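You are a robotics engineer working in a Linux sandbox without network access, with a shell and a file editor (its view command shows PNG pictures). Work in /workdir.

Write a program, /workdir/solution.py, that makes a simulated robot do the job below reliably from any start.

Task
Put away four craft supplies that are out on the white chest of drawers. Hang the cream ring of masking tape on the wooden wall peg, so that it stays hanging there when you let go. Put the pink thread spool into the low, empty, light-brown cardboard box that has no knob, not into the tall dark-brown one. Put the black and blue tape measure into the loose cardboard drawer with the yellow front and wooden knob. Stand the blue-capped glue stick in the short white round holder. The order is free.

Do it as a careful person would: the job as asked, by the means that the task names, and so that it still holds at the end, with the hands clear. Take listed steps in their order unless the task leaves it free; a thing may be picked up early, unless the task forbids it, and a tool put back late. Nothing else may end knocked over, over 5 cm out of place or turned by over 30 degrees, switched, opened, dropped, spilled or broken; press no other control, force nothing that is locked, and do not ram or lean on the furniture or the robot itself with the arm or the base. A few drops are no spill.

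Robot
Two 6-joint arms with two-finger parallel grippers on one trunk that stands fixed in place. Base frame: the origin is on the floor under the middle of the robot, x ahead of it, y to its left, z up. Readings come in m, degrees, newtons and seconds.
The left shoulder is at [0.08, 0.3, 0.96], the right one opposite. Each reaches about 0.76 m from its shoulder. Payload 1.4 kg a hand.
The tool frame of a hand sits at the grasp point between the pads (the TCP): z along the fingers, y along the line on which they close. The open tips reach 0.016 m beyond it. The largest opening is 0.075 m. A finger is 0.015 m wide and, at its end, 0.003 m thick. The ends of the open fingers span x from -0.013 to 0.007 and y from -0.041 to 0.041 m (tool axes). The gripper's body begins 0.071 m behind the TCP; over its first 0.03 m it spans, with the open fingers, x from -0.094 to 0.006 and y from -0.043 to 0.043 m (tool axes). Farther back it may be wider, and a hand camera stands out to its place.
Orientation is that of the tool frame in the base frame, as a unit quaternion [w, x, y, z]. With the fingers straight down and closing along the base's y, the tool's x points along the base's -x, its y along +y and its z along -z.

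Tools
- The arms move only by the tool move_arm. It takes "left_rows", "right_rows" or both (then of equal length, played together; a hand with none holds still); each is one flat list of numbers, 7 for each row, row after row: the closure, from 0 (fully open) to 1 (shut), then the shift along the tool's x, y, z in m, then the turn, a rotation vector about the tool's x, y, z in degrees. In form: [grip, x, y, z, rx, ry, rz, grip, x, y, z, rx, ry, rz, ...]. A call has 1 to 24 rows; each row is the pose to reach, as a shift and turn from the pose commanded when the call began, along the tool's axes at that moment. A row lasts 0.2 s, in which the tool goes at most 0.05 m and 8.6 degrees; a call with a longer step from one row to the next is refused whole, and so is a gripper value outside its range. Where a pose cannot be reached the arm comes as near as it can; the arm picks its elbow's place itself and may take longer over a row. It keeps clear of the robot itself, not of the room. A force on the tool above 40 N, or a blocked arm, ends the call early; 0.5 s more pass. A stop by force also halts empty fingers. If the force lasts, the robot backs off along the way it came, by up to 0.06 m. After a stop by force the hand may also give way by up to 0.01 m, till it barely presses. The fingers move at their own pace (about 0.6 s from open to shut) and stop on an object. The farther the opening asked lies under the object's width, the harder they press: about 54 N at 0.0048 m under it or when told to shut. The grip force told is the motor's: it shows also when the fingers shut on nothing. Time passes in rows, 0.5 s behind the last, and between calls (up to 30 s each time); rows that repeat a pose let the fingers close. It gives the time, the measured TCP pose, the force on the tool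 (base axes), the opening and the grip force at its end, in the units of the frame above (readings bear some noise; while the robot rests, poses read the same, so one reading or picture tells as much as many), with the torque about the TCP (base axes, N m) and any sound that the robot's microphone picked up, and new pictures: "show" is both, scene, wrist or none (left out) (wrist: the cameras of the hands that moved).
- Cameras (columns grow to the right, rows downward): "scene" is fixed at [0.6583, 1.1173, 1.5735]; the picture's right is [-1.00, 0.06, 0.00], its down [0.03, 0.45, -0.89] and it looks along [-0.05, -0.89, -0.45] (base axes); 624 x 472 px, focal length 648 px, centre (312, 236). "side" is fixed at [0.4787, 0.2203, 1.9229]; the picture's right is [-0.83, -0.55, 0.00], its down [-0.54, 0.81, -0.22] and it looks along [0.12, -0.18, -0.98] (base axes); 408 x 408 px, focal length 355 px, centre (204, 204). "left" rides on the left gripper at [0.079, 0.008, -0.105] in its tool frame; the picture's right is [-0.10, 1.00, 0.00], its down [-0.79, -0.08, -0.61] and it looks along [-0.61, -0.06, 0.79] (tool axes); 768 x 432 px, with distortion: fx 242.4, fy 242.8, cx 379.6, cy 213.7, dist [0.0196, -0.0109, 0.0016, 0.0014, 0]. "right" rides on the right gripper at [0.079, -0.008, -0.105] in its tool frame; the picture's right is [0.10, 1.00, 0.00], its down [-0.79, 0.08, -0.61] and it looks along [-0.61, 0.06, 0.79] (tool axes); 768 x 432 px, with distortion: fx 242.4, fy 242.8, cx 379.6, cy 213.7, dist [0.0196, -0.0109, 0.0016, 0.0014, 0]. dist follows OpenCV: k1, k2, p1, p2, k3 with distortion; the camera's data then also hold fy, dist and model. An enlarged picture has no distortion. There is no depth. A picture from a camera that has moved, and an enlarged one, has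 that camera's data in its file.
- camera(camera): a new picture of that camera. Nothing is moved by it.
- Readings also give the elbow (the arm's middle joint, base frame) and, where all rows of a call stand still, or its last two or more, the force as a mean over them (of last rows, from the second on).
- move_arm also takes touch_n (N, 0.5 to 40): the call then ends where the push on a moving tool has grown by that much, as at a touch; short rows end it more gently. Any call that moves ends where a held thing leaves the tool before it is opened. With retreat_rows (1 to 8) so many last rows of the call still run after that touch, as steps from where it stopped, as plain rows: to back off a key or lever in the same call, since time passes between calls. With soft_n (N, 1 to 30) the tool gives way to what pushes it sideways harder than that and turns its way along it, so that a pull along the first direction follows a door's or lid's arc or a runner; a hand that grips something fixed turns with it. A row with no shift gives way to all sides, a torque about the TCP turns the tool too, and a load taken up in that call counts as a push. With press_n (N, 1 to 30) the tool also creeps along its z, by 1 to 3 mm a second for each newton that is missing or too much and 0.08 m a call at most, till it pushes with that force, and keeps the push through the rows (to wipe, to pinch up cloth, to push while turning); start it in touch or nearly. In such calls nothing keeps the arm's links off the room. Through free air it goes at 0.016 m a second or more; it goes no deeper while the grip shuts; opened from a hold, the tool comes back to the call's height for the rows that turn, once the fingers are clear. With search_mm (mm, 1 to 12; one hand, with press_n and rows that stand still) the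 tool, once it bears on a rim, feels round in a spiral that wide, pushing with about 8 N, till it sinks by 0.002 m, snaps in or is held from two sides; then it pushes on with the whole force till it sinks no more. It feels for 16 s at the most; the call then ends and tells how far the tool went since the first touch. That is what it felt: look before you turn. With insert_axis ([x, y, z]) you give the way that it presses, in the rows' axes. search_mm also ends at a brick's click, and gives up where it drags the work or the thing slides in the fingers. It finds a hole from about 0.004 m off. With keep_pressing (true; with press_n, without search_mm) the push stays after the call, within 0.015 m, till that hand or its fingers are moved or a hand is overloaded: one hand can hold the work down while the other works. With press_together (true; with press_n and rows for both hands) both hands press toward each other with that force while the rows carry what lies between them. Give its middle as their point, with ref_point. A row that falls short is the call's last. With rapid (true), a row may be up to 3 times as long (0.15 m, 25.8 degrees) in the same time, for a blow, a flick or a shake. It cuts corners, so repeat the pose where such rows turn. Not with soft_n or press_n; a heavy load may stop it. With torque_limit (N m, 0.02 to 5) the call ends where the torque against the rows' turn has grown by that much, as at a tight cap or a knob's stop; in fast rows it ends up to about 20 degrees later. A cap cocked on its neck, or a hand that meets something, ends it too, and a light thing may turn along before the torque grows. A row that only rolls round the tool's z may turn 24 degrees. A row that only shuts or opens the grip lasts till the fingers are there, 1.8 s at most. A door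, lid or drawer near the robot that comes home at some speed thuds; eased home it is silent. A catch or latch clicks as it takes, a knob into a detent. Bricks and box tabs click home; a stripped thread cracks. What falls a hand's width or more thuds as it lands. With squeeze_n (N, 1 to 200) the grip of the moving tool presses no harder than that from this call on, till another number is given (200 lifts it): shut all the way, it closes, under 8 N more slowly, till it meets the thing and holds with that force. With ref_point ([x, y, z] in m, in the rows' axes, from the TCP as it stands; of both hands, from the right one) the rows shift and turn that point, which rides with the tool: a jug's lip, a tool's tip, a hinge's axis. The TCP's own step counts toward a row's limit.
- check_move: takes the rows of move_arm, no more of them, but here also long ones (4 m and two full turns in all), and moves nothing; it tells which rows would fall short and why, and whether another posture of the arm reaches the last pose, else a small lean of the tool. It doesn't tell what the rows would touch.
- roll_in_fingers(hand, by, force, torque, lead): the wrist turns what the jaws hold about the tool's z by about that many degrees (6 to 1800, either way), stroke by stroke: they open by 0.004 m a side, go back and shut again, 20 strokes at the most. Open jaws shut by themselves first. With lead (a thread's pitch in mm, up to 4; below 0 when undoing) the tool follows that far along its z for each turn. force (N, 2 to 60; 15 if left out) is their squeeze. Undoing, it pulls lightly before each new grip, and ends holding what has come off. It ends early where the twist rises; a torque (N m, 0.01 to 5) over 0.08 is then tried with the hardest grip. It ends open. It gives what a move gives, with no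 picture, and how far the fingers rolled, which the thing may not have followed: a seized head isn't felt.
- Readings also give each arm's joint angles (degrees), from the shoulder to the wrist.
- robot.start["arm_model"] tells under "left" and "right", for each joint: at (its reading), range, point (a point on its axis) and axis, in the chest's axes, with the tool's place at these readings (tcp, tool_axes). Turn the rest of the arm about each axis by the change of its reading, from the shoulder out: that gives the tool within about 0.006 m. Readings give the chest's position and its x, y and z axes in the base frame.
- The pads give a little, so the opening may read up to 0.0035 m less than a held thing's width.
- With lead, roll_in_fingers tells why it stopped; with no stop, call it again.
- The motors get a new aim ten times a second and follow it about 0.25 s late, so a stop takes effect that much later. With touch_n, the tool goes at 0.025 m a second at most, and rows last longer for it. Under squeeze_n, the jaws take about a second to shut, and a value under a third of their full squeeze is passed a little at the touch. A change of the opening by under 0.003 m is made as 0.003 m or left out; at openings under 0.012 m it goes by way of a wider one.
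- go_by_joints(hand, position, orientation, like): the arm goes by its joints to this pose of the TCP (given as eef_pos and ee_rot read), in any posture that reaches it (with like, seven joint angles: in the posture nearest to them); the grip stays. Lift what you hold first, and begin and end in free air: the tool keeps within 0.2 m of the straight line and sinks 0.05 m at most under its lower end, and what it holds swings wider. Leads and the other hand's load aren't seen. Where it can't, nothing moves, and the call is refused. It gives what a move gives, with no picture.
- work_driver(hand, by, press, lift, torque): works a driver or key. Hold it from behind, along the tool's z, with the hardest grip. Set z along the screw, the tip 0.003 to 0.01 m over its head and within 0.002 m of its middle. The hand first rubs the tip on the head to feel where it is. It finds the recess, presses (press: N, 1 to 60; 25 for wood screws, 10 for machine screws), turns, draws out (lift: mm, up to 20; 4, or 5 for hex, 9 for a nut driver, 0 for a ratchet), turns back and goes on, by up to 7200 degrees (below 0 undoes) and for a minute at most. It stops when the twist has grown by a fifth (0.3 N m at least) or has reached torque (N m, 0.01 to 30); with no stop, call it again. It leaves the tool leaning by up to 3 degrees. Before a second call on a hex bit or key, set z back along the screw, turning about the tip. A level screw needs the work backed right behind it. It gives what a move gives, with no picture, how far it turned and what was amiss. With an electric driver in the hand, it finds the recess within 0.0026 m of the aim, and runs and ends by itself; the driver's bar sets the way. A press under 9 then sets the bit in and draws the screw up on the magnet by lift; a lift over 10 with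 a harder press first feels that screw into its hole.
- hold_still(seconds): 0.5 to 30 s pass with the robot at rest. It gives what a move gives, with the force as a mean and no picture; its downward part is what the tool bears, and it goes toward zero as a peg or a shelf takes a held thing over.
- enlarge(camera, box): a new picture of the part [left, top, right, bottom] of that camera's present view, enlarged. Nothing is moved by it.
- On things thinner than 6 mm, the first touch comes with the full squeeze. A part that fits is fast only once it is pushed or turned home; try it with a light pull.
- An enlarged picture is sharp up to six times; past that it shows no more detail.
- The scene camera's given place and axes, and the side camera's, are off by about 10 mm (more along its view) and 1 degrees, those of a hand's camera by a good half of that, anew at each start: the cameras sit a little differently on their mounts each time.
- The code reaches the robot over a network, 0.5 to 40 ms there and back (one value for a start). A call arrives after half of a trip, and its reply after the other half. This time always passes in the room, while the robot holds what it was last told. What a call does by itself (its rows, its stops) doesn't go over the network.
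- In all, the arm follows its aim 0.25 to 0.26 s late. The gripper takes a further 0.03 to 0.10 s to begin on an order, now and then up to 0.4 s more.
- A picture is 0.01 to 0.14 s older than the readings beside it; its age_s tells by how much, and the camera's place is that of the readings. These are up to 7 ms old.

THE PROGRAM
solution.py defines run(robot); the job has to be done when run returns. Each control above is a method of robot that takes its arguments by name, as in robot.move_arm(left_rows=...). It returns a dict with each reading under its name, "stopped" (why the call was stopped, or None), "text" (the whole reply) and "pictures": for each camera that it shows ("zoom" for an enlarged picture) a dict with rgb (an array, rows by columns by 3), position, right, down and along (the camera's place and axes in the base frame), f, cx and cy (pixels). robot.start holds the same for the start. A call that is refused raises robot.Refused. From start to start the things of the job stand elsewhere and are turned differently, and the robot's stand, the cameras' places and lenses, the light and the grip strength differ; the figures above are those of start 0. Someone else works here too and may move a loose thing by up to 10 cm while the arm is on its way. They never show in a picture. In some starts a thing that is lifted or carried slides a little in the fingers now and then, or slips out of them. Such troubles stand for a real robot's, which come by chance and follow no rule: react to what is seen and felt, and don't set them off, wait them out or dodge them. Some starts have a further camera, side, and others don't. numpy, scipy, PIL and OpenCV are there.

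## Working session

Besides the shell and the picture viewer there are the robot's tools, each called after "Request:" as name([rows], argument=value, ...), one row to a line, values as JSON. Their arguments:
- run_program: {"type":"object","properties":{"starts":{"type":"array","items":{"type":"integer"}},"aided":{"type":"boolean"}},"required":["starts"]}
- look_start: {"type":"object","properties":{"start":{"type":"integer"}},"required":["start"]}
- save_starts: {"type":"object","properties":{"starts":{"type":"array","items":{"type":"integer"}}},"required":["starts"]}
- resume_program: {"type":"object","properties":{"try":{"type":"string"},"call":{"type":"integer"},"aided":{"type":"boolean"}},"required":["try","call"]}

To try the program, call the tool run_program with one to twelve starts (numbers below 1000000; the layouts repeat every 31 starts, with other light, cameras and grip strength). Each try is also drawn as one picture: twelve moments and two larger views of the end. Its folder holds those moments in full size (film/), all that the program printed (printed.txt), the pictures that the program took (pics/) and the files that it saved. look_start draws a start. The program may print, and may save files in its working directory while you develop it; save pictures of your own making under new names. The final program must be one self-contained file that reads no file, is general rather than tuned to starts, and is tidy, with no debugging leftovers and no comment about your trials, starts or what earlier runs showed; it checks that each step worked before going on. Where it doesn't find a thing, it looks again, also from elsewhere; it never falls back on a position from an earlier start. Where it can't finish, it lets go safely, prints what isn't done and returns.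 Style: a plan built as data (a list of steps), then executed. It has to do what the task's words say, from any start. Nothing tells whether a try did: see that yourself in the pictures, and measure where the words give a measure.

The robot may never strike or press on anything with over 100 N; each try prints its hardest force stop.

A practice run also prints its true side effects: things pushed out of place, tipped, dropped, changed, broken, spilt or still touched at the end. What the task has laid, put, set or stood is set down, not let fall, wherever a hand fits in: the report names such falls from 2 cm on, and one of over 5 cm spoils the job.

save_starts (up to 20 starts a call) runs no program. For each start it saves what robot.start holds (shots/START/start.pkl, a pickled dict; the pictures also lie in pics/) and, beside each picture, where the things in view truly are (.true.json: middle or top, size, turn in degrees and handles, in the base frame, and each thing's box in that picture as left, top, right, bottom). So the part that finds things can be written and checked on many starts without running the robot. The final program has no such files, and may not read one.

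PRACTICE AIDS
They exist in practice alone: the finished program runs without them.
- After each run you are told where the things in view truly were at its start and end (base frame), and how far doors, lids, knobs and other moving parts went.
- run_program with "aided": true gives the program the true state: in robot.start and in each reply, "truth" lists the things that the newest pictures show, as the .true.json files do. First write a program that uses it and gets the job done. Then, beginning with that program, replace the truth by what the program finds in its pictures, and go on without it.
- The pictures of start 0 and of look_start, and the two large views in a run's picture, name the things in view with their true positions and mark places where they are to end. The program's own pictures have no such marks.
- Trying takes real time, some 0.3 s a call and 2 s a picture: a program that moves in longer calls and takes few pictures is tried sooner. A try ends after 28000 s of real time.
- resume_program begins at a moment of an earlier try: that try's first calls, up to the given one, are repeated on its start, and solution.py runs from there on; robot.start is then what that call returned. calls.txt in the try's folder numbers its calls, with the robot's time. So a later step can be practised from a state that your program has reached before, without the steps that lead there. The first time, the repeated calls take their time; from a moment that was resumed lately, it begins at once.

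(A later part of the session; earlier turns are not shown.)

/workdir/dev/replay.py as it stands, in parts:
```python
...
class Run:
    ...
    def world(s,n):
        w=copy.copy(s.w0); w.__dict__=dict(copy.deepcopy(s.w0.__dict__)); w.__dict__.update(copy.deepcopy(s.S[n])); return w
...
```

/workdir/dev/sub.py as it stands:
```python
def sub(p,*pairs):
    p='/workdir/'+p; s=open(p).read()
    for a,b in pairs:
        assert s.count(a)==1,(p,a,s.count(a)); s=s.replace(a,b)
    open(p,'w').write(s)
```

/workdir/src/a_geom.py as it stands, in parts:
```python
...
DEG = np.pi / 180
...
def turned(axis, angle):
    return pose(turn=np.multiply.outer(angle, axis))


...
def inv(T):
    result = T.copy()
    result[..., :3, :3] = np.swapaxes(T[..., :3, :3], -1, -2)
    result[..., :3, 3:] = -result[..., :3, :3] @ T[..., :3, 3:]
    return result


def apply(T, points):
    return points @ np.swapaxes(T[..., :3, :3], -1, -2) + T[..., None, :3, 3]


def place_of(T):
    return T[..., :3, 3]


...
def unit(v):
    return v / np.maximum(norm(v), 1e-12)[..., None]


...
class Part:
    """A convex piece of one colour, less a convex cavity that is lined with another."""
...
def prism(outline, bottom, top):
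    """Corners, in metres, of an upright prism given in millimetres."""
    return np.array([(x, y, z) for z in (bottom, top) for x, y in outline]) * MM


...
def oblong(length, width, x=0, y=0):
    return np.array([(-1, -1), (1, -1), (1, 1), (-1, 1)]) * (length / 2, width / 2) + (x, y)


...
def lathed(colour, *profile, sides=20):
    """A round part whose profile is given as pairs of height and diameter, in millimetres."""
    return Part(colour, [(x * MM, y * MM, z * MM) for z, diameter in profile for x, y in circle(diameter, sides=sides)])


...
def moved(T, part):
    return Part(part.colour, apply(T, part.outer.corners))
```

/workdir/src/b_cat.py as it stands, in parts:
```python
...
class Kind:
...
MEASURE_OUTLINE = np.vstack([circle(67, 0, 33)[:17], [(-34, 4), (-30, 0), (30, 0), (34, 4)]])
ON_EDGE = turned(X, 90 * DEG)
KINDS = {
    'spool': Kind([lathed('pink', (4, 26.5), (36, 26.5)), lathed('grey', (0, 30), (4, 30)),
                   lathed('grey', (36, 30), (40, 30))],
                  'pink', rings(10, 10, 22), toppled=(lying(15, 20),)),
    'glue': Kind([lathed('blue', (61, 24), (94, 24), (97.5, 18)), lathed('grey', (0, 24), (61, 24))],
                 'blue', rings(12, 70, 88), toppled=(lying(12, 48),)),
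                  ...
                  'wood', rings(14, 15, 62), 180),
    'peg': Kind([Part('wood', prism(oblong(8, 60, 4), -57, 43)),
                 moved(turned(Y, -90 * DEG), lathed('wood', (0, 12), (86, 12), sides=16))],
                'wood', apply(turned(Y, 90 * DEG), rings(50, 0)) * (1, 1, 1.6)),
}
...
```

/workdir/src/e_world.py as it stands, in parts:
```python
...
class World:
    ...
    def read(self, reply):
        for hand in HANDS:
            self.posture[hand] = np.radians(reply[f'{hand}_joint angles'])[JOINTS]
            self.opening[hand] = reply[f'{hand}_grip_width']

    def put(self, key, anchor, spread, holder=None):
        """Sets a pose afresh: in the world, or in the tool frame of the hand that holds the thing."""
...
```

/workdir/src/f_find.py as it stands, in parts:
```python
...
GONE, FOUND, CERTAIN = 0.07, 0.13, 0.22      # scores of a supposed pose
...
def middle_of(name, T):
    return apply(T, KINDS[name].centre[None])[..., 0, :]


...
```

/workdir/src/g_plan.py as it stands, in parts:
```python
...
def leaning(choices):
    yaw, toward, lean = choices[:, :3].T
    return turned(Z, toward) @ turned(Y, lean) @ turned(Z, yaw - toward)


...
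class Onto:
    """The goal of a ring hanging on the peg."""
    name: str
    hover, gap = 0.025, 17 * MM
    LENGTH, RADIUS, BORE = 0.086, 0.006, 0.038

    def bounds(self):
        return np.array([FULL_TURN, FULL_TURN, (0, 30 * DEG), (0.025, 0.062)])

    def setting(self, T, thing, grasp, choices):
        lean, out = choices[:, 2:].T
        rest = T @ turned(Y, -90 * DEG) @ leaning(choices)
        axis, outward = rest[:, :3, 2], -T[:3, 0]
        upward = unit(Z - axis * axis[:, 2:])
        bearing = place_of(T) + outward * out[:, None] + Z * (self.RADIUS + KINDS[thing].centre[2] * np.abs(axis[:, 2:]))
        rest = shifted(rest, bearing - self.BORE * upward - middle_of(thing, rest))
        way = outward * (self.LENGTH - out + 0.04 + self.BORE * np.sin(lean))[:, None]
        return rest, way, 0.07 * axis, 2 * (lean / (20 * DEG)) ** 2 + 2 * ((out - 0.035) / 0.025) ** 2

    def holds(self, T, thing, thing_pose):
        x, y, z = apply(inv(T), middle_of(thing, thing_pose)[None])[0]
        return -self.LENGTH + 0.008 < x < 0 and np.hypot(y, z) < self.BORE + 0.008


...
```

```bash
cd /workdir && cat src/a_geom.py && cat src/e_world.py
```

```text
"""Put away four craft supplies with a two-armed robot.

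Everything is seen through the hand cameras.  Shape models of the chest, the things on it
and the robot's own fingers are matched to every picture, which tells both where the things
are and where the hand truly is.  Grasps and paths are planned against the same models.
"""
import functools
import itertools
import operator
from dataclasses import astuple, dataclass

import cv2
import numpy as np
from scipy import ndimage
from scipy.spatial import ConvexHull
from scipy.spatial.transform import Rotation

MM = 0.001
DEG = np.pi / 180
X, Y, Z = np.eye(3)
HANDS = ('left', 'right')
RANDOM = np.random.default_rng(0)


# ---------------------------------------------------------------------------------------------
# Geometry: poses are 4 x 4 matrices, alone or in stacks
# ---------------------------------------------------------------------------------------------

def pose(place=(0, 0, 0), turn=(0, 0, 0)):
    """The pose at `place`, turned by the rotation vector `turn`."""
    place, turn = np.broadcast_arrays(np.asarray(place, float), np.asarray(turn, float))
    T = np.zeros(place.shape[:-1] + (4, 4))
    T[..., :3, :3] = Rotation.from_rotvec(turn.reshape(-1, 3).copy()).as_matrix().reshape(turn.shape + (3,))
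    T[..., :3, 3] = place
    T[..., 3, 3] = 1
    return T


def turned(axis, angle):
    return pose(turn=np.multiply.outer(angle, axis))


def shifted(T, shift):
    return pose(shift) @ T


def frame(place, *axes):
    T = pose(place)
    T[:3, :3] = Rotation.from_matrix(np.column_stack(axes)).as_matrix()
    return T


def inv(T):
    result = T.copy()
    result[..., :3, :3] = np.swapaxes(T[..., :3, :3], -1, -2)
    result[..., :3, 3:] = -result[..., :3, :3] @ T[..., :3, 3:]
    return result


def apply(T, points):
    return points @ np.swapaxes(T[..., :3, :3], -1, -2) + T[..., None, :3, 3]


def place_of(T):
    return T[..., :3, 3]


def turn_of(T):
    return Rotation.from_matrix(T[..., :3, :3].reshape(-1, 3, 3)).as_rotvec().reshape(place_of(T).shape)


def norm(v):
    return np.linalg.norm(v, axis=-1)


def unit(v):
    return v / np.maximum(norm(v), 1e-12)[..., None]


def dot(a, b):
    return (a * b).sum(-1)


def angle_about(axis, a, b):
    """The turn about `axis` that takes the direction of `a` to that of `b`."""
    return np.arctan2(dot(axis, np.cross(a, b)), dot(a, b) - dot(a, axis) * dot(b, axis))


def evolve(cost, guesses, stages, keep=30, brood=400, batch=150):
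    """Minimises cost(guesses, stage) by breeding from the best guesses, once for each stage."""
    for stage in stages:
        costs = np.concatenate([cost(guesses[i:i + batch], stage) for i in range(0, len(guesses), batch)])
        order = np.argsort(costs)[:keep]
        best = guesses[order]
        spread = RANDOM.normal(size=(brood, len(best))) @ (best - best.mean(0)) / np.sqrt(len(best))
        offspring = RANDOM.choice(best, brood) + spread * RANDOM.uniform(0.1, 1.2, (brood, 1))
        guesses = np.vstack([best, offspring])
    return best[0], costs[order[0]]


# ---------------------------------------------------------------------------------------------
# Shapes: convex parts, which may be hollow
# ---------------------------------------------------------------------------------------------

class Hull:
    """A convex polyhedron with its face planes and sample points along its edges."""

    def __init__(self, corners):
        self.corners = np.asarray(corners, float)
        hull = ConvexHull(self.corners)
        self.planes = np.unique(hull.equations.round(7), axis=0)
        spacing = np.clip(norm(np.ptp(self.corners, axis=0)) / 60, 1.5 * MM, 5 * MM)
        samples = []
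        for i, (corner_ids, others) in enumerate(zip(hull.simplices, hull.neighbors)):
            for k, j in enumerate(others):
                n1, n2 = hull.equations[i, :3], hull.equations[j, :3]
                if i < j and n1 @ n2 < 0.9999:
                    a, b = self.corners[np.delete(corner_ids, k)]
                    count = int(np.ceil(norm(b - a) / spacing))
                    along = unit(b - a)
                    samples += [(a + (b - a) * (s + 0.5) / count, along, n1, n2) for s in range(count)]
        self.edges = np.array(samples)

    def distance(self, points):
        return (points @ self.planes[:, :3].T + self.planes[:, 3]).max(-1)

    def beyond_walls(self, points):
        walls = self.planes[np.abs(self.planes[:, 2]) < 0.01]
        return (points @ walls[:, :3].T + walls[:, 3]).max(-1, initial=-1)

    def span(self, origin, rays):
        """Where rays enter and leave the hull; those that miss it leave before they enter."""
        slope = rays @ self.planes[:, :3].T
        slope[slope == 0] = 1e-12
        t = -(self.planes[:, :3] @ origin + self.planes[:, 3]) / slope
        return np.where(slope < 0, t, 0).max(1), np.where(slope > 0, t, np.inf).min(1)


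class Part:
    """A convex piece of one colour, less a convex cavity that is lined with another."""

    def __init__(self, colour, corners, cavity=None, lining=None):
        self.colour, self.lining = colour, lining or colour
        self.outer = Hull(corners)
        self.cavity = None if cavity is None else Hull(cavity)
        self.low, self.high = self.outer.corners.min(0), self.outer.corners.max(0)
        self.centre = (self.low + self.high) / 2
        self.radius = norm(self.outer.corners - self.centre).max()

    def distance(self, points):
        """Distance of points from the part, negative inside it; a cavity's floor is left out."""
        def past_edge(sideways, upward):
            return np.hypot(sideways.clip(0), upward.clip(0)) + np.maximum(sideways, upward).clip(None, 0)
        above, outside = points[:, 2] - self.high[2], self.outer.beyond_walls(points)
        distance = np.maximum(self.outer.distance(points), past_edge(outside, above))
        return np.maximum(distance, past_edge(-self.cavity.beyond_walls(points), above)) if self.cavity else distance

    def hit(self, origin, rays):
        """How far each ray gets (infinite for a miss) and whether it ends on the lining."""
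        near, far = self.outer.span(origin, rays)
        lined = np.zeros(len(rays), bool)
        if self.cavity:
            enter, leave = self.cavity.span(origin, rays)
            lined = (enter < leave) & (enter < near + 0.1 * MM) & (leave > near)
            near = np.where(lined, leave, near)
        return np.where(near < far - 0.1 * MM, near, np.inf), lined

    def outline(self, eye):
        """Edge samples (point, direction) that may show from `eye`: silhouettes and sharp edges."""
        e = self.outer.edges
        sight = eye - e[:, 0]
        front1, front2 = dot(sight, e[:, 2]) > 0, dot(sight, e[:, 3]) > 0
        edges = e[(front1 != front2) | (front1 & (dot(e[:, 2], e[:, 3]) < 0.5))]
        if self.cavity:
            e = self.cavity.edges
            edges = np.concatenate([edges, e[dot(e[:, 2], e[:, 3]) < 0.5]])
        return edges[:, :2]


def prism(outline, bottom, top):
    """Corners, in metres, of an upright prism given in millimetres."""
    return np.array([(x, y, z) for z in (bottom, top) for x, y in outline]) * MM


def circle(diameter, x=0, y=0, sides=32):
    angles = np.arange(sides) * 2 * np.pi / sides
    return np.column_stack([np.cos(angles), np.sin(angles)]) * diameter / 2 + (x, y)


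def oblong(length, width, x=0, y=0):
    return np.array([(-1, -1), (1, -1), (1, 1), (-1, 1)]) * (length / 2, width / 2) + (x, y)


def open_box(colour, length, width, height, wall):
    return Part(colour, prism(oblong(length, width), 0, height),
                prism(oblong(length - 2 * wall, width - 2 * wall), wall, height))


def cup(colour, diameter, height, wall, lining=None, floor=None):
    return Part(colour, prism(circle(diameter), 0, height),
                prism(circle(diameter - 2 * wall), wall if floor is None else floor, height), lining)


def block(colour, x, y, z):
    """A block between the bounds x, y and z, in metres."""
    return Part(colour, list(itertools.product(x, y, z)))


def lathed(colour, *profile, sides=20):
    """A round part whose profile is given as pairs of height and diameter, in millimetres."""
    return Part(colour, [(x * MM, y * MM, z * MM) for z, diameter in profile for x, y in circle(diameter, sides=sides)])


def edgeless(part):
    """A part that shows by its colour alone."""
    part.outer.edges = part.outer.edges[:0]
    return part


def moved(T, part):
    return Part(part.colour, apply(T, part.outer.corners))


# ---------------------------------------------------------------------------------------------
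# The world as the robot believes it to be.  Its frame has the origin at the front left corner
# of the chest top, x toward the wall, y to the left and z up.
# ---------------------------------------------------------------------------------------------

def doubt(shift, turn):
    """Standard deviations of a pose, given in millimetres and degrees."""
    return np.concatenate([np.broadcast_to(shift, 3) * MM, np.broadcast_to(turn, 3) * DEG])


STAND_DOUBT = doubt((30, 30, 4), (0.2, 0.2, 4))
SHOULDER_DOUBT = doubt(2, 0.3)
MOUNT_DOUBT = doubt((4, 4, 8), 0.6)
RESTING_DOUBT = doubt((4, 4, 0.5), (0.7, 0.7, 5))
PEG_DOUBT = doubt(10, 0.5)
LOOSE_DOUBT = doubt(4, 4)
HELD_DOUBT = doubt((2, 0.7, 2), (2, 4, 2))
JOINT_DOUBT = np.array([0.6, 0.6, 0.6, 2.2, 2.2, 2.2]) * DEG
JOINT_PLAY = np.array([0.2, 0.2, 0.2, 0.5, 0.5, 0.5]) * DEG


@dataclass
class View:
    picture: Picture
    camera: np.ndarray       # its pose in the world
    hand: dict               # the poses of the hand's own parts and load in the camera's frame

    def __post_init__(self):
        pixels = np.mgrid[:self.picture.size[0]:4, :self.picture.size[1]:4].T
        depth = cast(self.hand, self.picture.rays(pixels.reshape(-1, 2)))[0]
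        self.clear = np.isinf(depth).reshape(pixels.shape[:2]).astype(np.float32)

    def sight(self, points):
        """The pixels of points of the world, and whether they are in sight."""
        local = apply(inv(self.camera), points)
        pixels = self.picture.project(local)
        return pixels, self.picture.shows(pixels) * (local[..., 2] > 0.02) * sample(self.clear, pixels / 4)

    def colour_at(self, points, colour):
        """How well points of the world show a colour; 0 where they are out of sight."""
        pixels, shown = self.sight(points)
        return self.picture.colour(COLOUR_NAMES.index(colour), pixels, 1) * shown


class World:
    """A Kalman filter over the poses of all things and the errors of both arms and cameras."""

    def __init__(self, start):
        self.arms = {hand: Arm(start, hand) for hand in HANDS}
        self.posture, self.opening = {}, {}
        self.read(start)
        self.last_seen_from = dict(self.posture)
        self.cameras_at_start = {hand: frame(*(start['pictures'][hand][key] for key in ('position', 'right', 'down', 'along')))
                                 for hand in HANDS}
        self.start_afresh()

    def start_afresh(self):
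        keys = ['chest', 'stand', *itertools.product(HANDS, ('shoulder', 'joints', 'mount')), *KINDS]
        self.slots = {key: slice(6 * i, 6 * i + 6) for i, key in enumerate(keys)}
        self.state, self.cov = np.zeros(6 * len(keys)), np.zeros((6 * len(keys),) * 2)
        self.anchors, self.holders = {}, {}
        self.missing = set(KINDS)      # never seen yet, or no longer where they were
        self.handled = set()           # once in the fingers, and so perhaps toppled
        self.stowed = set()            # put away, and so partly hidden
        self.put('chest', pose(), doubt(0, 0))
        self.put('stand', pose(-Z * CHEST_HEIGHT), STAND_DOUBT)
        for hand, arm in self.arms.items():
            self.put((hand, 'mount'), inv(arm.tool) @ self.cameras_at_start[hand], MOUNT_DOUBT)
            self.put((hand, 'shoulder'), pose(arm.points[0]), SHOULDER_DOUBT)
            self.put((hand, 'joints'), None, JOINT_DOUBT)

    def read(self, reply):
        for hand in HANDS:
            self.posture[hand] = np.radians(reply[f'{hand}_joint angles'])[JOINTS]
            self.opening[hand] = reply[f'{hand}_grip_width']

    def put(self, key, anchor, spread, holder=None):
        """Sets a pose afresh: in the world, or in the tool frame of the hand that holds the thing."""
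        slot = self.slots[key]
        self.state[slot] = self.cov[slot] = self.cov[:, slot] = 0
        self.anchors[key], self.holders[key] = anchor, holder
        self.missing.discard(key)
        self.stowed.discard(key)
        self.loosen(key, spread)

    def loosen(self, key, spread):
        self.cov[self.slots[key], self.slots[key]] += np.diag(spread ** 2)

    def forget(self, name):
        del self.anchors[name], self.holders[name]
        self.missing.add(name)

    def things(self, holder=None):
        """The known things that a hand holds, or that no hand holds."""
        return [name for name in KINDS if name in self.anchors and self.holders[name] == holder]

    def pose_of(self, name):
        holder = self.holders[name]
        return self.tool(holder) @ self.estimate(name) if holder else self.estimate(name)

    def estimate(self, key, state=None):
        change = (self.state if state is None else state)[..., self.slots[key]]
        T = pose(turn=change[..., 3:]) @ self.anchors[key]
        T[..., :3, 3] = place_of(self.anchors[key]) + change[..., :3]
        return T

    def base(self, hand, state=None):
        shoulder = hand, 'shoulder'
        return self.estimate('stand', state) @ self.estimate(shoulder, state) @ inv(self.anchors[shoulder])

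    def tool(self, hand, state=None):
        errors = (self.state if state is None else state)[..., self.slots[hand, 'joints']]
        return self.base(hand, state) @ self.arms[hand].tool_at(self.posture[hand] + errors)

    def links(self, hand, posture):
        """How the links have moved into the world when the joints read `posture`."""
        return self.base(hand) @ self.arms[hand].links(posture + self.state[self.slots[hand, 'joints']])

    def posture_for(self, hand, tool):
        """What the joints read when the tool truly has a pose, and the freedom left there."""
        posture, freedom = self.arms[hand].posture_for(inv(self.base(hand)) @ tool)
        return posture - self.state[self.slots[hand, 'joints']], freedom

    def hand_parts(self, hand, state=None):
        to_camera = inv(self.estimate((hand, 'mount'), state))
        parts = {name: to_camera @ pose(Y * side * self.opening[hand] / 2) for name, side in FINGERS.items()}
        return {**parts, 'palm': to_camera, **{name: to_camera @ self.estimate(name, state) for name in self.things(hand)}}

    def camera(self, hand, state=None):
        return self.tool(hand, state) @ self.estimate((hand, 'mount'), state)

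    def scenery(self, camera, state=None):
        things = {name: inv(camera) @ self.estimate(name, state) for name in self.things() if name not in self.missing}
        return {'chest': inv(camera), **things}

    def bodies(self, hand, state=None):
        """Everything that a hand's camera may see, in the camera's frame."""
        return {**self.scenery(self.camera(hand, state), state), **self.hand_parts(hand, state)}

    def absorb(self, hand, picture):
        """Learns from a picture that the hand's camera has just taken."""
        moved_by = min(1, 0.1 + norm(self.posture[hand] - self.last_seen_from[hand]) / (60 * DEG))
        self.last_seen_from[hand] = self.posture[hand]
        self.loosen((hand, 'joints'), JOINT_PLAY * moved_by)
        self.loosen((hand, 'shoulder'), doubt(0.7, 0))
        self.fit(hand, picture, list(FINGERS))
        for name in self.things(hand):
            self.loosen(name, HELD_DOUBT / 3)
            self.fit(hand, picture, [name])
        self.fit(hand, picture, list(self.scenery(self.camera(hand))))
        return self.view(hand, picture)

    def view(self, hand, picture):
        return View(picture, self.camera(hand), self.hand_parts(hand))

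    def linearised(self, hand, picture, names, state):
        """The outline of some bodies, and how its points move along their normals with the state."""
        outline = Outline(picture, self.bodies(hand, state), names)
        pixels = outline.pixels(self.bodies(hand, state + 1e-5 * np.eye(len(state))))
        return outline, dot(pixels - outline.pixel[:, None], outline.normal[:, None]) / 1e-5

    def aligned(self, hand, picture, names):
        """The likely state that lays the bodies' outline roughly on the picture's colour boundaries."""
        outline, slopes = self.linearised(hand, picture, names, self.state)
        if len(outline) < 12:
            return self.state
        weights = 1 / np.sqrt([np.sum(outline.owner == name) for name in outline.owner])
        weights /= weights.sum()
        variances, axes = np.linalg.eigh(self.cov)
        root = axes * np.sqrt(variances.clip(0))
        _, scatter, ways = np.linalg.svd(np.sqrt(weights)[:, None] * slopes @ root, full_matrices=False)
        ways = ways[:6] @ root.T

        def cost(guesses, blur):
            pixels = outline.pixels(self.bodies(hand, self.state + guesses @ ways))
            return 0.002 * dot(guesses, guesses) - weights @ outline.boundary(pixels, blur)
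        blurs = [blur for blur in (12, 8, 8, 4, 4) if blur < 2 * scatter[0]] + [2, 2, 1]
        return self.state + evolve(cost, RANDOM.normal(0, 1.5, (500, 6)), blurs)[0] @ ways

    def fit(self, hand, picture, names):
        """Updates the filter with the edges of some bodies."""
        state = self.aligned(hand, picture, names)
        for tolerance in (2.5, 1.7, 1.2, 1):
            outline, slopes = self.linearised(hand, picture, names, state)
            offset, weight = outline.match(tolerance)
            crowd = np.array([weight[outline.owner == name].sum() for name in outline.owner])
            weight = weight / (5 + crowd / 15) / outline.blur() ** 2
            cov = np.linalg.solve(np.eye(len(state)) + self.cov @ (slopes.T * weight @ slopes), self.cov)
            state = self.state + cov @ slopes.T @ (weight * (offset + slopes @ (state - self.state)))
        self.state, self.cov = state, (cov + cov.T) / 2

    def find_chest(self, views):
        """Finds roughly where the robot stands, from the white of the chest top, which outshines the wall."""
        points = np.mgrid[0.1:1:0.012, -0.45:0.7:0.012, CHEST_HEIGHT:1].reshape(3, -1).T
        in_world, votes = apply(self.estimate('stand'), points), 0
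        for view in views:
            pixels, shown = view.sight(in_world)
            brightness = sample(view.picture.tone[..., 0], pixels) - 999 * (shown < 0.5)
            votes += view.colour_at(in_world, 'white') * (brightness > np.percentile(brightness, 96) - 25) - 0.24 * shown

        def stand(guesses):
            return inv(pose(guesses * (1, 1, 0) + Z * CHEST_HEIGHT, guesses * Z))

        def cost(guesses, _):
            x, y, _ = apply(stand(guesses), points).T
            return -votes @ ((0 < x) & (x < CHEST_DEPTH) & (y < 0))
        best, _ = evolve(cost, RANDOM.uniform((0.15, -0.1, -0.3), (0.65, 0.7, 0.3), (1000, 3)), range(6))
        self.put('stand', stand(best), STAND_DOUBT)
```

```bash
cd /workdir && cat src/f_find.py && cat dev/t_pegfit.py && cat dev/hooks.py && cat build.sh && ls
```

```text
# ---------------------------------------------------------------------------------------------
# Finding things, and checking that they are still where they were
# ---------------------------------------------------------------------------------------------

WELL_SHOWN = 0.4       # share of a thing's outline that a view must show to tell that it is gone
GONE, FOUND, CERTAIN = 0.07, 0.13, 0.22      # scores of a supposed pose
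OVERLAP = 4 * MM       # by which two things may seem to cut into each other
first = operator.itemgetter(0)


def yaws(kind, rest, step):
    """The turns about the vertical, `step` degrees apart, in which a resting thing looks different."""
    return np.arange(0, max(kind.repeats if rest[2, 2] > 0.5 else 360, 1), step) * DEG


def middle_of(name, T):
    return apply(T, KINDS[name].centre[None])[..., 0, :]


def nudged(name, T, changes, axes=pose()):
    """A thing's poses after shifts along `axes` and turns about them, through its middle."""
    middle = shifted(axes, middle_of(name, T) - place_of(axes))
    return middle @ pose(changes[..., :3], changes[..., 3:]) @ inv(middle) @ T


@dataclass
class Evidence:
    shown: float = 0       # the share of the thing's outline that the best view would show
    score: float = 0       # how well the views bear out its edges and colours
    weight: float = 0      # how much the score counts for in a search


class Finder:
    """Tests supposed poses of things against some views."""

    def __init__(self, world, views):
        self.world, self.views = world, views

    def outlines(self, name, T):
        for view in self.views:
            bodies = {**self.world.scenery(view.camera), **view.hand, name: inv(view.camera) @ T}
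            outline = Outline(view.picture, bodies, [name])
            if len(outline) > 8:
                yield outline, view, bodies

    def evidence(self, name, T):
        """What the views say to a thing being at T."""
        shown, edges, colours = 0, [(np.zeros(3), np.ones(3))], [np.zeros((0, 2))]
        for outline, view, bodies in self.outlines(name, T):
            shown = max(shown, len(outline) / outline.whole[name])
            edges.append((outline.match(1.5)[1], np.where(outline.inside == COLOUR_NAMES.index('grey'), 0.3, 1)))
            colours.append(view.picture.colouring(bodies, name, outline.pixel))
        colour, agreement = np.vstack(colours).T
        groups = [agreement[colour == index] for index in np.unique(colour)]
        if not groups:
            return Evidence()
        colouring = np.average([np.log(group.mean() + 0.03) for group in groups],
                               weights=[min(len(group), 25) for group in groups])
        matches, weights = np.hstack(edges)
        proven = COLOUR_NAMES.index(KINDS[name].proof or KINDS[name].mark) in colour
        return Evidence(shown, np.average(matches, weights=weights) * np.exp(colouring),
                        min(1, shown / WELL_SHOWN) * (1 if proven else 0.4))

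    def leftover_cast(self):
        """The factor on red, green and blue by which the known things' colours are still off."""
        off = np.vstack([view.picture.leftover_cast({**self.world.scenery(view.camera), **view.hand}) for view in self.views])
        return np.exp(np.median(off, 0) @ np.linalg.inv(TONES)[1:]) if len(off) > 50 else 1

    def likely_places(self, name, rest):
        """Places on the chest top (for the peg: on the wall) at which the thing's telling colour shows."""
        kind = KINDS[name]
        if name == 'peg':
            places = np.mgrid[CHEST_DEPTH:1, -CHEST_WIDTH:0.3:0.01, 0.1:0.45:0.01]
        else:
            places = np.mgrid[0:CHEST_DEPTH:0.008, -CHEST_WIDTH:0:0.008, 0:1]
        places = np.moveaxis(places, 0, -1)
        marks = (places[..., None, :] + apply(turned(Z, yaw) @ rest, kind.marks) for yaw in yaws(kind, rest, 45))
        score = np.max([sum(view.colour_at(points, kind.mark) for view in self.views).mean(-1) for points in marks], 0)
        peaks = (score == ndimage.maximum_filter(score, 7)) & (score > 0.4 * score.max())
        return places[peaks][np.argsort(-score[peaks])[:8]]

    def settled(self, name, T, spread, blurs, axes=pose()):
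        """The pose near T at which a thing's outline best suits the views, and its cost.

        The search spreads along and about `axes`.
        """
        outlines = list(self.outlines(name, T))
        if not outlines:
            return T, 0
        count = sum(len(outline) for outline, _, _ in outlines) + 20

        def cost(guesses, blur):
            stack = nudged(name, T, guesses, axes)
            return -sum(outline.boundary(outline.pixels({name: inv(view.camera) @ stack}), blur).sum(0)
                        for outline, view, _ in outlines) / count
        best, least = evolve(cost, RANDOM.normal(size=(200, 6)) * spread, blurs, keep=15, brood=120)
        return nudged(name, T, best, axes), least

    def polished(self, name, T, spread):
        """The pose near T at which a thing's outline lies best on the edges in the views."""
        for tolerance in (3, 2.5, 2, 1.5):
            stack, equations = nudged(name, T, np.diag(spread) / 1000), [np.eye(6, 7) * 3]
            for outline, view, _ in self.outlines(name, T):
                pixels = outline.pixels({name: inv(view.camera) @ stack})
                slopes = dot(pixels - outline.pixel[:, None], outline.normal[:, None]) * 1000
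                offset, weight = outline.match(tolerance)
                equations.append(np.column_stack([slopes, offset]) * np.sqrt(weight)[:, None])
            equations = np.vstack(equations)
            T = nudged(name, T, spread * np.linalg.lstsq(equations[:, :6], equations[:, 6], rcond=None)[0])
        return T

    def best_near(self, name, T, spread, axes):
        """The best score and pose that a thing may have slid or tipped to from T."""
        tries = []
        for share in (0.4, 1, 1):
            near, _ = self.settled(name, T, share * spread, (6, 4, 4, 2), axes)
            near, _ = self.settled(name, near, spread / 4, (2, 2, 1, 1, 1), axes)
            tries.append((self.evidence(name, near).score, near))
        return max(tries, key=first)

    def leaning(self, name, T):
        return self.best_near(name, T, doubt(8, (15, 15, 10 if KINDS[name].repeats else 0)), T)

    def sightings(self, name):
        """Free resting poses at which a thing may be, each with its score, the best first."""
        kind, found = KINDS[name], []
        spread = doubt((3, 8, 8), 0) if name == 'peg' else doubt((8, 8, 0), (0, 0, 10))
        for rest in (pose(), *(kind.toppled if name in self.world.handled else ())):
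            for place in self.likely_places(name, rest):
                tries = [self.settled(name, pose(place, Z * yaw) @ rest, spread, (3, 2)) for yaw in yaws(kind, rest, 30)]
                for T, _ in sorted(tries, key=lambda attempt: attempt[1])[:2]:
                    T, _ = self.settled(name, T, spread / 3, (2, 1, 1, 1))
                    found.append((self.evidence(name, T).score, T))
        found.sort(key=first, reverse=True)
        for _, T in found[:4]:
            T = self.polished(name, T, spread)
            found.append((self.evidence(name, T).score, T))
        if name in self.world.handled and len(self.views) > 1:
            for score, T in found[:3]:
                better, T = self.leaning(name, T)
                found += [(better, T)] * int(better > 1.4 * score)
        found = [(score * self.evidence(name, T).weight, T) for score, T in found if self.is_free(name, T)]
        return sorted(found, key=first, reverse=True)

    def is_free(self, name, T):
        """Whether a thing at T would be clear of the others, or else wholly within one of them."""
        skin = apply(T, KINDS[name].skin)
        for other in set(self.world.things()) - self.world.missing - {name}:
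            points = apply(inv(self.world.estimate(other)), skin)
            for part in SHAPES[other]:
                within = points[part.outer.distance(points) < -OVERLAP]
                if len(within) and not (part.cavity and name in self.world.handled
                                        and part.cavity.beyond_walls(within).max() < OVERLAP):
                    return False
        return name == 'peg' or skin[:, 2].min() > -2 * OVERLAP and skin[:, 0].max() < CHEST_DEPTH + 2 * OVERLAP

    def find(self, names, needed, spread=RESTING_DOUBT):
        """Looks for things anywhere and enters those found, the surest first."""
        wanted = set(names)
        sightings = [(score, name, T) for name in sorted(wanted) for score, T in self.sightings(name)]
        for score, name, T in sorted(sightings, key=first, reverse=True):
            if name in wanted and score > needed and self.is_free(name, T):
                self.world.put(name, T, PEG_DOUBT if name == 'peg' else spread)
                wanted.remove(name)

    def review(self, name):
        """Checks that a thing is still where it was, and follows it if it has been moved."""
        world, before = self.world, self.world.estimate(name)
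        shown, score, _ = astuple(self.evidence(name, before))
        lost, stowed = name in world.missing, name in world.stowed
        if score < (GONE if stowed else CERTAIN) and (lost or shown > WELL_SHOWN):
            for better, T in self.sightings(name):
                distance = norm(middle_of(name, T) - middle_of(name, before))
                if better > max(1.7 * score, CERTAIN if stowed or distance > 0.15 else FOUND):
                    return world.put(name, T, RESTING_DOUBT)
        if score > FOUND:
            world.missing.discard(name)
        elif score < GONE and shown > WELL_SHOWN and not stowed:
            world.missing.add(name)

    def follow_load(self, hand, name):
        """Follows a held thing that may have slid or swung between the pads."""
        world, tool = self.world, self.world.tool(hand)
        score = self.evidence(name, world.pose_of(name)).score
        better, T = self.best_near(name, world.pose_of(name), doubt((6, 0.3, 6), (1, 8, 1)), tool)
        if better > max(1.25 * score, FOUND):
            world.put(name, inv(tool) @ T, HELD_DOUBT, hand)

    def follow_released(self, name):
        """Follows a thing that may have tipped as it was let go, and marks it as missing if it doesn't show."""
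        score = self.evidence(name, self.world.estimate(name)).score
        better, T = self.leaning(name, self.world.estimate(name))
        if better > max(1.4 * score, FOUND):
            self.world.put(name, T, LOOSE_DOUBT)
        elif score < GONE:
            self.world.missing.add(name)
exec(open('/workdir/dev/replay.py').read())
cases=[]
for d in '012_start115 012_start124 012_start156 012_start132 012_start133 012_start177 012_start158 011_start110'.split():
    R=Run(d); ns=[n for n in R.looks if R.S[n]['holders'].get('ring')]
    for n in (ns[1],ns[-2]):
        w=R.world(-n); h,p=R.pic(n); cases.append((w,w.view(h,p)))
    del R
def trial(inc,L,th=8,hw=60,hh=100,dz=0,dia=12):
    parts=[Part('wood',prism(oblong(th,hw,-th/2+8),-hh/2+dz,hh/2+dz)),moved(turned(Y,(inc-90)*DEG),lathed('wood',(0,dia),(L,dia),sides=16))]
    SHAPES['peg']=parts; out=[]
    for w,v in cases:
        F=Finder(w,[v]); T=shifted(w.estimate('peg'),-Z*0.007*inc/8); T=F.polished('peg',T,doubt(10,1)); T=F.polished('peg',T,doubt(5,1)); out.append(F.evidence('peg',T).score)
    return np.mean(out)
for k,vals in dict(L=(84,85,86,87,88),dz=(-3,-1.5,0,1.5,3),hh=(94,97,100,103),hw=(56,58,60,62),dia=(11,12,13)).items():
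    print(k,*['%g:%.3f'%(v,trial(**{**dict(inc=8,L=86),k:v})) for v in vals],flush=True)


# ===== development hooks (not part of the final program) =====
import pickle, time, traceback
np.set_printoptions(precision=1,suppress=True,linewidth=200)
_LOG=open('dev.txt','w'); _REC=[]; _PK=open('log.tmp','wb'); _T0=time.process_time()
Picture.rgb=property(lambda s:np.exp(s.tone@np.linalg.inv(TONES))*230-10)
def dlog(*a): print('[%3.0f]'%(time.process_time()-_T0),*a,file=_LOG,flush=True)
_NAMES={'masking tape':'ring','thread spool':'spool','brown cardboard box':'box','tape measure':'measure','unfitted cardboard drawer':'drawer','glue stick':'glue','short cardboard holder':'holder'}
class _Spy:
    def __init__(s,r): s.r=r; s.start=r.start; s.Refused=r.Refused; s.truth={}; s.n=0; s.peg=None; s.note(r.start); _REC.append(('start',{},r.start)); s.last=r.start
    def note(s,o):
        s.fresh=[]
        for t in o.get('truth') or []:
            if t['name']=='wall peg': s.peg=np.array(t['top'])
            if t['name'] in _NAMES and 'centre' in t: s.truth[_NAMES[t['name']]]=t; s.fresh.append(_NAMES[t['name']])
    def __getattr__(s,name):
        def call(**kw):
            s.n+=1; o=getattr(s.r,name)(**kw); s.note(o); _REC.append(None); pickle.dump((name,kw,o),_PK)
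            if name=='move_arm':
                s.last=o; h='left' if 'left_rows' in kw else 'right'; R=np.reshape(kw[h+'_rows'],(-1,7))
                dlog('  #%d'%s.n,h[0],'t%.1f'%o['t'],len(R),'rows to',R[-1,1:4]/MM,R[-1,4:],'F',np.array(o[h+'_wrist_force']),'w%.1f g%.0f'%(o[h+'_grip_width']/MM,o[h+'_grasp_force']),o['stopped'] or '', *[l for l in o['text'].split('\n') if 'short' in l or 'sound' in l or 'heard' in l])
            return o
        return call
def _wrap(cls,name,after):
    f=getattr(cls,name)
    def g(s,*a,**k):
        r=f(s,*a,**k); after(s,r,*a,**k); return r
    setattr(cls,name,g)
def _after_look(s,view,hand,*a,**k):
    w=s.world; F=Finder(w,[view]); p=view.picture; B=w.bodies(hand); spy=s.hands.robot
    im=np.ascontiguousarray(p.rgb[:,:,::-1].clip(0,255).astype(np.uint8)); o=Outline(p,B,[n for n in B if n!='palm'])
    for q in o.pixel.round().astype(int): im[q[1],q[0]]=(0,255,0)
    cv2.putText(im,'#%d %s'%(spy.n,hand),(5,425),0,0.6,(0,255,255),1); cv2.imwrite('look_%03d.jpg'%spy.n,im,[1,92]); out=[]
    for n in KINDS:
        if n not in w.anchors: continue
        sh,sc,_=astuple(F.evidence(n,w.pose_of(n)))
        if sh>0.3 or n in w.missing or w.holders[n]:
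            e=''
            if n in spy.fresh and spy.peg is not None:
                c=np.array(spy.truth[n]['centre'])-(spy.peg-[0.792,0.255,1.121]+[0.368,0.1785,0.84]); d=(middle_of(n,w.pose_of(n))-c)/MM
                if w.holders[n] or norm(d)>3.5: e='(%.0f %.0f %.0f|%.0f/%s)'%(*d,np.degrees(np.arccos(w.pose_of(n)[2,2].clip(-1,1))),spy.truth[n]['tilt'])
            out.append('%s%s %.1f/%.2f%s'%('!'*(n in w.missing)+'*'*bool(w.holders[n]),n[:3],sh,sc,e))
    dlog('LOOK #%d'%spy.n,*out)
_wrap(Worker,'look',_after_look)
import copy
_SNAP={}
_look=Worker.look
def _look2(s,hand,*a,**k):
    s.world.white=s.white; _SNAP[s.hands.robot.n+1]=copy.deepcopy(s.world.__dict__); r=_look(s,hand,*a,**k); _SNAP[-s.hands.robot.n]=copy.deepcopy(s.world.__dict__); return r
Worker.look=_look2
_wrap(Hands,'reach',lambda s,r,hand,target,*a,**k:dlog('   off',(place_of(s.world.tool(hand))-place_of(target))/MM,turn_of(s.world.tool(hand)@inv(target))/DEG))
_wrap(Planner,'whole',lambda s,p,takes:dlog('PLAN',s.thing,s.goal.name,s.hand,'%.1f'%p.cost,*([p.take[:3]/MM,'pitch %.0f gap %.0f lean %.0f'%(p.take[5]/DEG,p.take[7]/MM,p.put[2]/DEG),p.put[3:]/MM] if p.cost<IMPOSSIBLE else [])))
_wrap(Planner,'rest_of',lambda s,p,old:dlog('REPLAN',s.thing,s.goal.name,'%.1f lean %.0f'%(p.cost,p.put[2]/DEG),p.put[3:]/MM))
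_wrap(Worker,'get_bearings',lambda s,r:dlog('BEARINGS missing',s.world.missing,[100*v for v in s.white.values()],*['%s%s'%(n,place_of(s.world.estimate(n))/MM) for n in s.world.things()]))
_put=World.put
def _put2(s,key,T,*a,**k):
    if key in KINDS: dlog('   put',key,middle_of(key,T)/MM,'tilt %.0f'%np.degrees(np.arccos(T[2,2].clip(-1,1))),a[1:] )
    _put(s,key,T,*a,**k)
World.put=_put2
_route=route
def route(w,h,e):
    r=_route(w,h,e); dlog('ROUTE',h,'room %.0f'%(r[1]/MM)); return r
_si=Setback.__init__
Setback.__init__=lambda s,m:(dlog('SETBACK',m),_si(s,m))[1]
_run=run
def run(robot):
    try: _run(_Spy(robot))
    except Exception: dlog(traceback.format_exc()); print(traceback.format_exc()[-600:])
    finally:
        for _,_,o in _REC[:1]: o['pictures']={k:v for k,v in o['pictures'].items() if k in HANDS}
        for d in _SNAP.values(): del d['arms']
        pickle.dump(_SNAP,open('snap.pkl','wb')); import resource,os; dlog('END peak MB',resource.getrusage(resource.RUSAGE_SELF).ru_maxrss//1024); _PK.close(); f=open('log.tmp','rb'); pickle.dump(_REC[:1]+[pickle.load(f) for _ in _REC[1:]],open('log.pkl','wb')); os.remove('log.tmp')
#!/bin/sh
cd /workdir; cat src/[a-z]_*.py > solution.py
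[ "$1" = dev ] && cat dev/hooks.py >> solution.py
python -c "compile(open('solution.py').read(),'s','exec')"; wc -l solution.py
build.sh
dev
pics
runs
shots
solution.py
src
src_v1
start0
view
```

```bash
cd /workdir && export OMP_NUM_THREADS=1 OPENBLAS_NUM_THREADS=1 && python - <<'E'
exec(open('/workdir/dev/sub.py').read())
sub('src/b_cat.py',
("""ON_EDGE = turned(X, 90 * DEG)
""","""ON_EDGE = turned(X, 90 * DEG)
DOWEL = turned(Y, -82 * DEG)      # on the peg's plate; its z points to the tip, which is raised a little
"""),
("""    'peg': Kind([Part('wood', prism(oblong(8, 60, 4), -57, 43)),
                 moved(turned(Y, -90 * DEG), lathed('wood', (0, 12), (86, 12), sides=16))],
""","""    'peg': Kind([Part('wood', prism(oblong(8, 60, 4), -50, 50)), moved(DOWEL, lathed('wood', (0, 12), (87, 12), sides=16))],
"""))
sub('src/g_plan.py',
("LENGTH, RADIUS, BORE = 0.086, 0.006, 0.038","LENGTH, RADIUS, BORE = 0.087, 0.006, 0.038"),
("""        rest = T @ turned(Y, -90 * DEG) @ leaning(choices)
        axis, outward = rest[:, :3, 2], -T[:3, 0]
        upward = unit(Z - axis * axis[:, 2:])
        bearing = place_of(T) + outward * out[:, None] + Z * (self.RADIUS + KINDS[thing].centre[2] * np.abs(axis[:, 2:]))
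""","""        rest = T @ DOWEL @ leaning(choices)
        axis, outward = rest[:, :3, 2], (T @ DOWEL)[:3, 2]
        upward, rocked = unit(Z - axis * axis[:, 2:]), KINDS[thing].centre[2] * np.abs(axis - outward)[:, 2:]
        bearing = place_of(T) + outward * out[:, None] + Z * (self.RADIUS + rocked)
"""),
("""        x, y, z = apply(inv(T), middle_of(thing, thing_pose)[None])[0]
        return -self.LENGTH + 0.008 < x < 0 and np.hypot(y, z) < self.BORE + 0.008
""","""        x, y, out = apply(inv(T @ DOWEL), middle_of(thing, thing_pose)[None])[0]
        return 0 < out < self.LENGTH - 0.008 and np.hypot(x, y) < self.BORE + 0.008
"""))
sub('src/f_find.py',("if better > max(1.25 * score, FOUND):\n            world.put(name, inv(tool)","if better > max(1.35 * score, FOUND):\n            world.put(name, inv(tool)"))
E
./build.sh dev; cat dev/par.sh dev/t_surv3.py dev/t_gap.py dev/t_slide.py; ls runs | tail -30
```

```text
1781 solution.py
#!/bin/bash
# par.sh script outprefix runs... : splits the runs over two processes
export OMP_NUM_THREADS=1 OPENBLAS_NUM_THREADS=1; s=$1; o=$2; shift 2; a=(); b=(); i=0
for r in "$@"; do if ((i++%2)); then b+=($r); else a+=($r); fi; done
(ulimit -v 2000000; timeout 560 python $s view/${o}A.pkl "${a[@]}" > view/${o}A.txt 2>&1) & (ulimit -v 2000000; timeout 560 python $s view/${o}B.pkl "${b[@]}" > view/${o}B.txt 2>&1); wait; cat view/${o}A.txt view/${o}B.txt
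# replays the survey of runs with the present code
import types
exec(open('/workdir/dev/replay.py').read())
for d in sys.argv[2:]:
    d='/workdir/runs/'+d; L=pickle.load(open(d+'/log.pkl','rb')); start=L[0][2]
    W=Worker(types.SimpleNamespace(start=start)); w=W.world; shots={h:[] for h in HANDS}; k=0; truth=list(start.get('truth') or [])
    for t,kw,o in L[1:]:
        if 'left_joint angles' in o: w.read(o)
        if t=='camera':
            h=kw['camera']; shots[h].append((w.posture[h],o['pictures'][h])); k+=1; truth+=o.get('truth') or []
            if k==4: break
    t0=time.process_time(); rough={h:rough_white([D for _,D in shots[h]]) for h in HANDS}; W.survey(shots); dt=time.process_time()-t0
    V=[w.view(h,Picture(D,W.white[h])) for h in HANDS for w.posture[h],D in shots[h]]; F=Finder(w,V)
    TP=true_poses(truth); org=TP.pop('peg')-[0.792,0.255,1.121]+[0.368,0.1785,0.84] if 'peg' in TP else None
    out=[]
    for n in w.things():
        e=(place_of(w.estimate(n))-place_of(TP[n])+org)/MM if n in TP and org is not None else np.zeros(3)
        out.append('%s %.2f%s'%(n[:3],F.evidence(n,w.estimate(n)).score,'(%.0f %.0f)'%tuple(e[:2]) if norm(e)>4 else ''))
    print(d[14:],'%.0fs'%dt,'miss',w.missing or '',*['%.0f>%.0f'%(50*np.log(rough[h][0]/rough[h][2]),50*np.log(W.white[h][0]/W.white[h][2])) for h in HANDS],*out,'peg',(place_of(w.estimate('peg'))/MM).round() if 'peg' in w.anchors else '',flush=True)
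exec(open('/workdir/dev/replay.py').read())
for d in sys.argv[2:]:
    R=Run(d); n=[n for n in R.looks if R.S[n]['holders'].get('ring')][0]; n=[m for m in R.looks if m<n][-1]; w=R.world(-n); s=STEPS[3]; out=[]
    for g in (5,17):
        Onto.gap=g*MM
        p=best_plan(w,s.thing,s.goal,s.grips,8); grasp=p.grip.taking(w.estimate('ring'),p.take[None])[0]; rest=p.goal.setting(w.estimate(p.goal.name),'ring',grasp,p.put[None])[0]
        v=place_of(rest@grasp)[0]-middle_of('ring',rest)[0]
        out.append('%s %.1f out %.0f lean %.0f clock %.0f'%(p.goal.name,p.cost,p.put[3]/MM,p.put[2]/DEG,np.degrees(np.arctan2(v[1],v[2]))))
    print(d,*out,sep=' | ',flush=True)
exec(open('/workdir/dev/replay.py').read())
for d in sys.argv[2:]:
    R=Run(d); seq={}
    for n in R.looks:
        w=R.world(-n); h=R.L[n][1]['camera']
        for k in w.things(h):
            t=R.truth(n).get(k)
            if t: seq.setdefault(k,[]).append((apply(inv(w.tool(h)),t['c'][None])[0],middle_of(k,w.estimate(k)),t['tilt']-np.degrees(np.arccos(w.pose_of(k)[2,2].clip(-1,1)))))
    out=[]
    for k,s in seq.items():
        tr=np.array([a for a,_,_ in s]); es=np.array([b for _,b,_ in s]); out.append('%s slid %.0f err %.0f/%.0f'%(k[:3],norm(tr-tr[0]).max()/MM,norm(tr-es).max()/MM,max(abs(c) for *_,c in s)))
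    print(d,*out,sep=' | ',flush=True)
009_start84
010_start40
010_start41
010_start62
010_start65
010_start70
010_start84
010_start94
011_start106
011_start107
011_start110
011_start112
011_start114
011_start115
011_start118
011_start125
011_start93
011_start96
012_start107
012_start115
012_start124
012_start127
012_start132
012_start133
012_start146
012_start155
012_start156
012_start158
012_start177
012_start187
```

```bash
cd /workdir && sed -i 's/max(1.35 \* score, FOUND)/max(1.25 * score, FOUND)/' src/f_find.py && ./build.sh dev && dev/par.sh dev/t_surv3.py s $(ls runs | grep 012_)
```

```text
1781 solution.py
012_start107 21s miss  0>-0 1>2 spo 0.21 glu 0.40 mea 0.30 rin 0.40 tum 0.42 hol 0.39 tal 0.42 dra 0.35 box 0.39 sta 0.32 peg 0.33 peg [470.  74. 268.]
012_start124 20s miss  -2>-2 -4>-4 spo 0.28 glu 0.44 mea 0.28 rin 0.49 tum 0.47 hol 0.41 tal 0.37 dra 0.36 box 0.42 sta 0.34 peg 0.49 peg [483.  86. 261.]
012_start132 20s miss  -2>-4 -5>-5 spo 0.28 glu 0.43 mea 0.31 rin 0.55 tum 0.38 hol 0.37 tal 0.34 dra 0.37 box 0.43 sta 0.31 peg 0.50 peg [474.  77. 266.]
012_start146 21s miss  -6>-8 -5>-5 spo 0.25 glu 0.47 mea 0.25 rin 0.45 tum 0.35 hol 0.32 tal 0.28 dra 0.32 box 0.35 sta 0.27 peg 0.38 peg [472.  73. 268.]
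012_start156 22s miss  -0>-1 -2>-2 spo 0.29 glu 0.47 mea 0.19 rin 0.53 tum 0.40 hol 0.34 tal 0.25 dra 0.40 box 0.41 sta 0.32 peg 0.45 peg [470.  75. 269.]
012_start177 21s miss  -4>-5 -7>-7 spo 0.34 glu 0.51 mea 0.24 rin 0.51 tum 0.41 hol 0.36 tal 0.30 dra 0.31 box 0.38 sta 0.31 peg 0.50 peg [476.  78. 264.]
012_start115 25s miss {'drawer'} -7>-10 -7>-9 spo 0.21 glu 0.43 mea 0.16 rin 0.27 tum 0.27 hol 0.28 tal 0.20 box 0.30 sta 0.27 peg 0.39 peg [479.  79. 264.]
012_start127 23s miss  -10>-12 -11>-13 spo 0.21 glu 0.41 mea 0.22 rin 0.43 tum 0.32 hol 0.30 tal 0.21 dra 0.35 box 0.37 sta 0.27 peg 0.45 peg [484.  84. 257.]
012_start133 20s miss  -3>-4 -4>-4 spo 0.24 glu 0.39 mea 0.26 rin 0.53 tum 0.41 hol 0.34 tal 0.34 dra 0.34 box 0.38 sta 0.27 peg 0.52 peg [481.  83. 262.]
012_start155 20s miss  -1>-3 -3>-4 spo 0.20 glu 0.43 mea 0.26 rin 0.51 tum 0.46 hol 0.33 tal 0.30 dra 0.33 box 0.39 sta 0.29 peg 0.51 peg [483.  84. 262.]
012_start158 21s miss  0>0 -4>-4 spo 0.19 glu 0.44 mea 0.21 rin 0.44 tum 0.42 hol 0.39 tal 0.31 dra 0.30 box 0.37 sta 0.30 peg 0.43 peg [475.  78. 266.]
012_start187 22s miss  -3>-4 -1>-2 spo 0.27 glu 0.52 mea 0.18 rin 0.49 tum 0.37 hol 0.34 tal 0.26 dra 0.37 box 0.39 sta 0.31 peg 0.46 peg [472.  77. 267.]
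```

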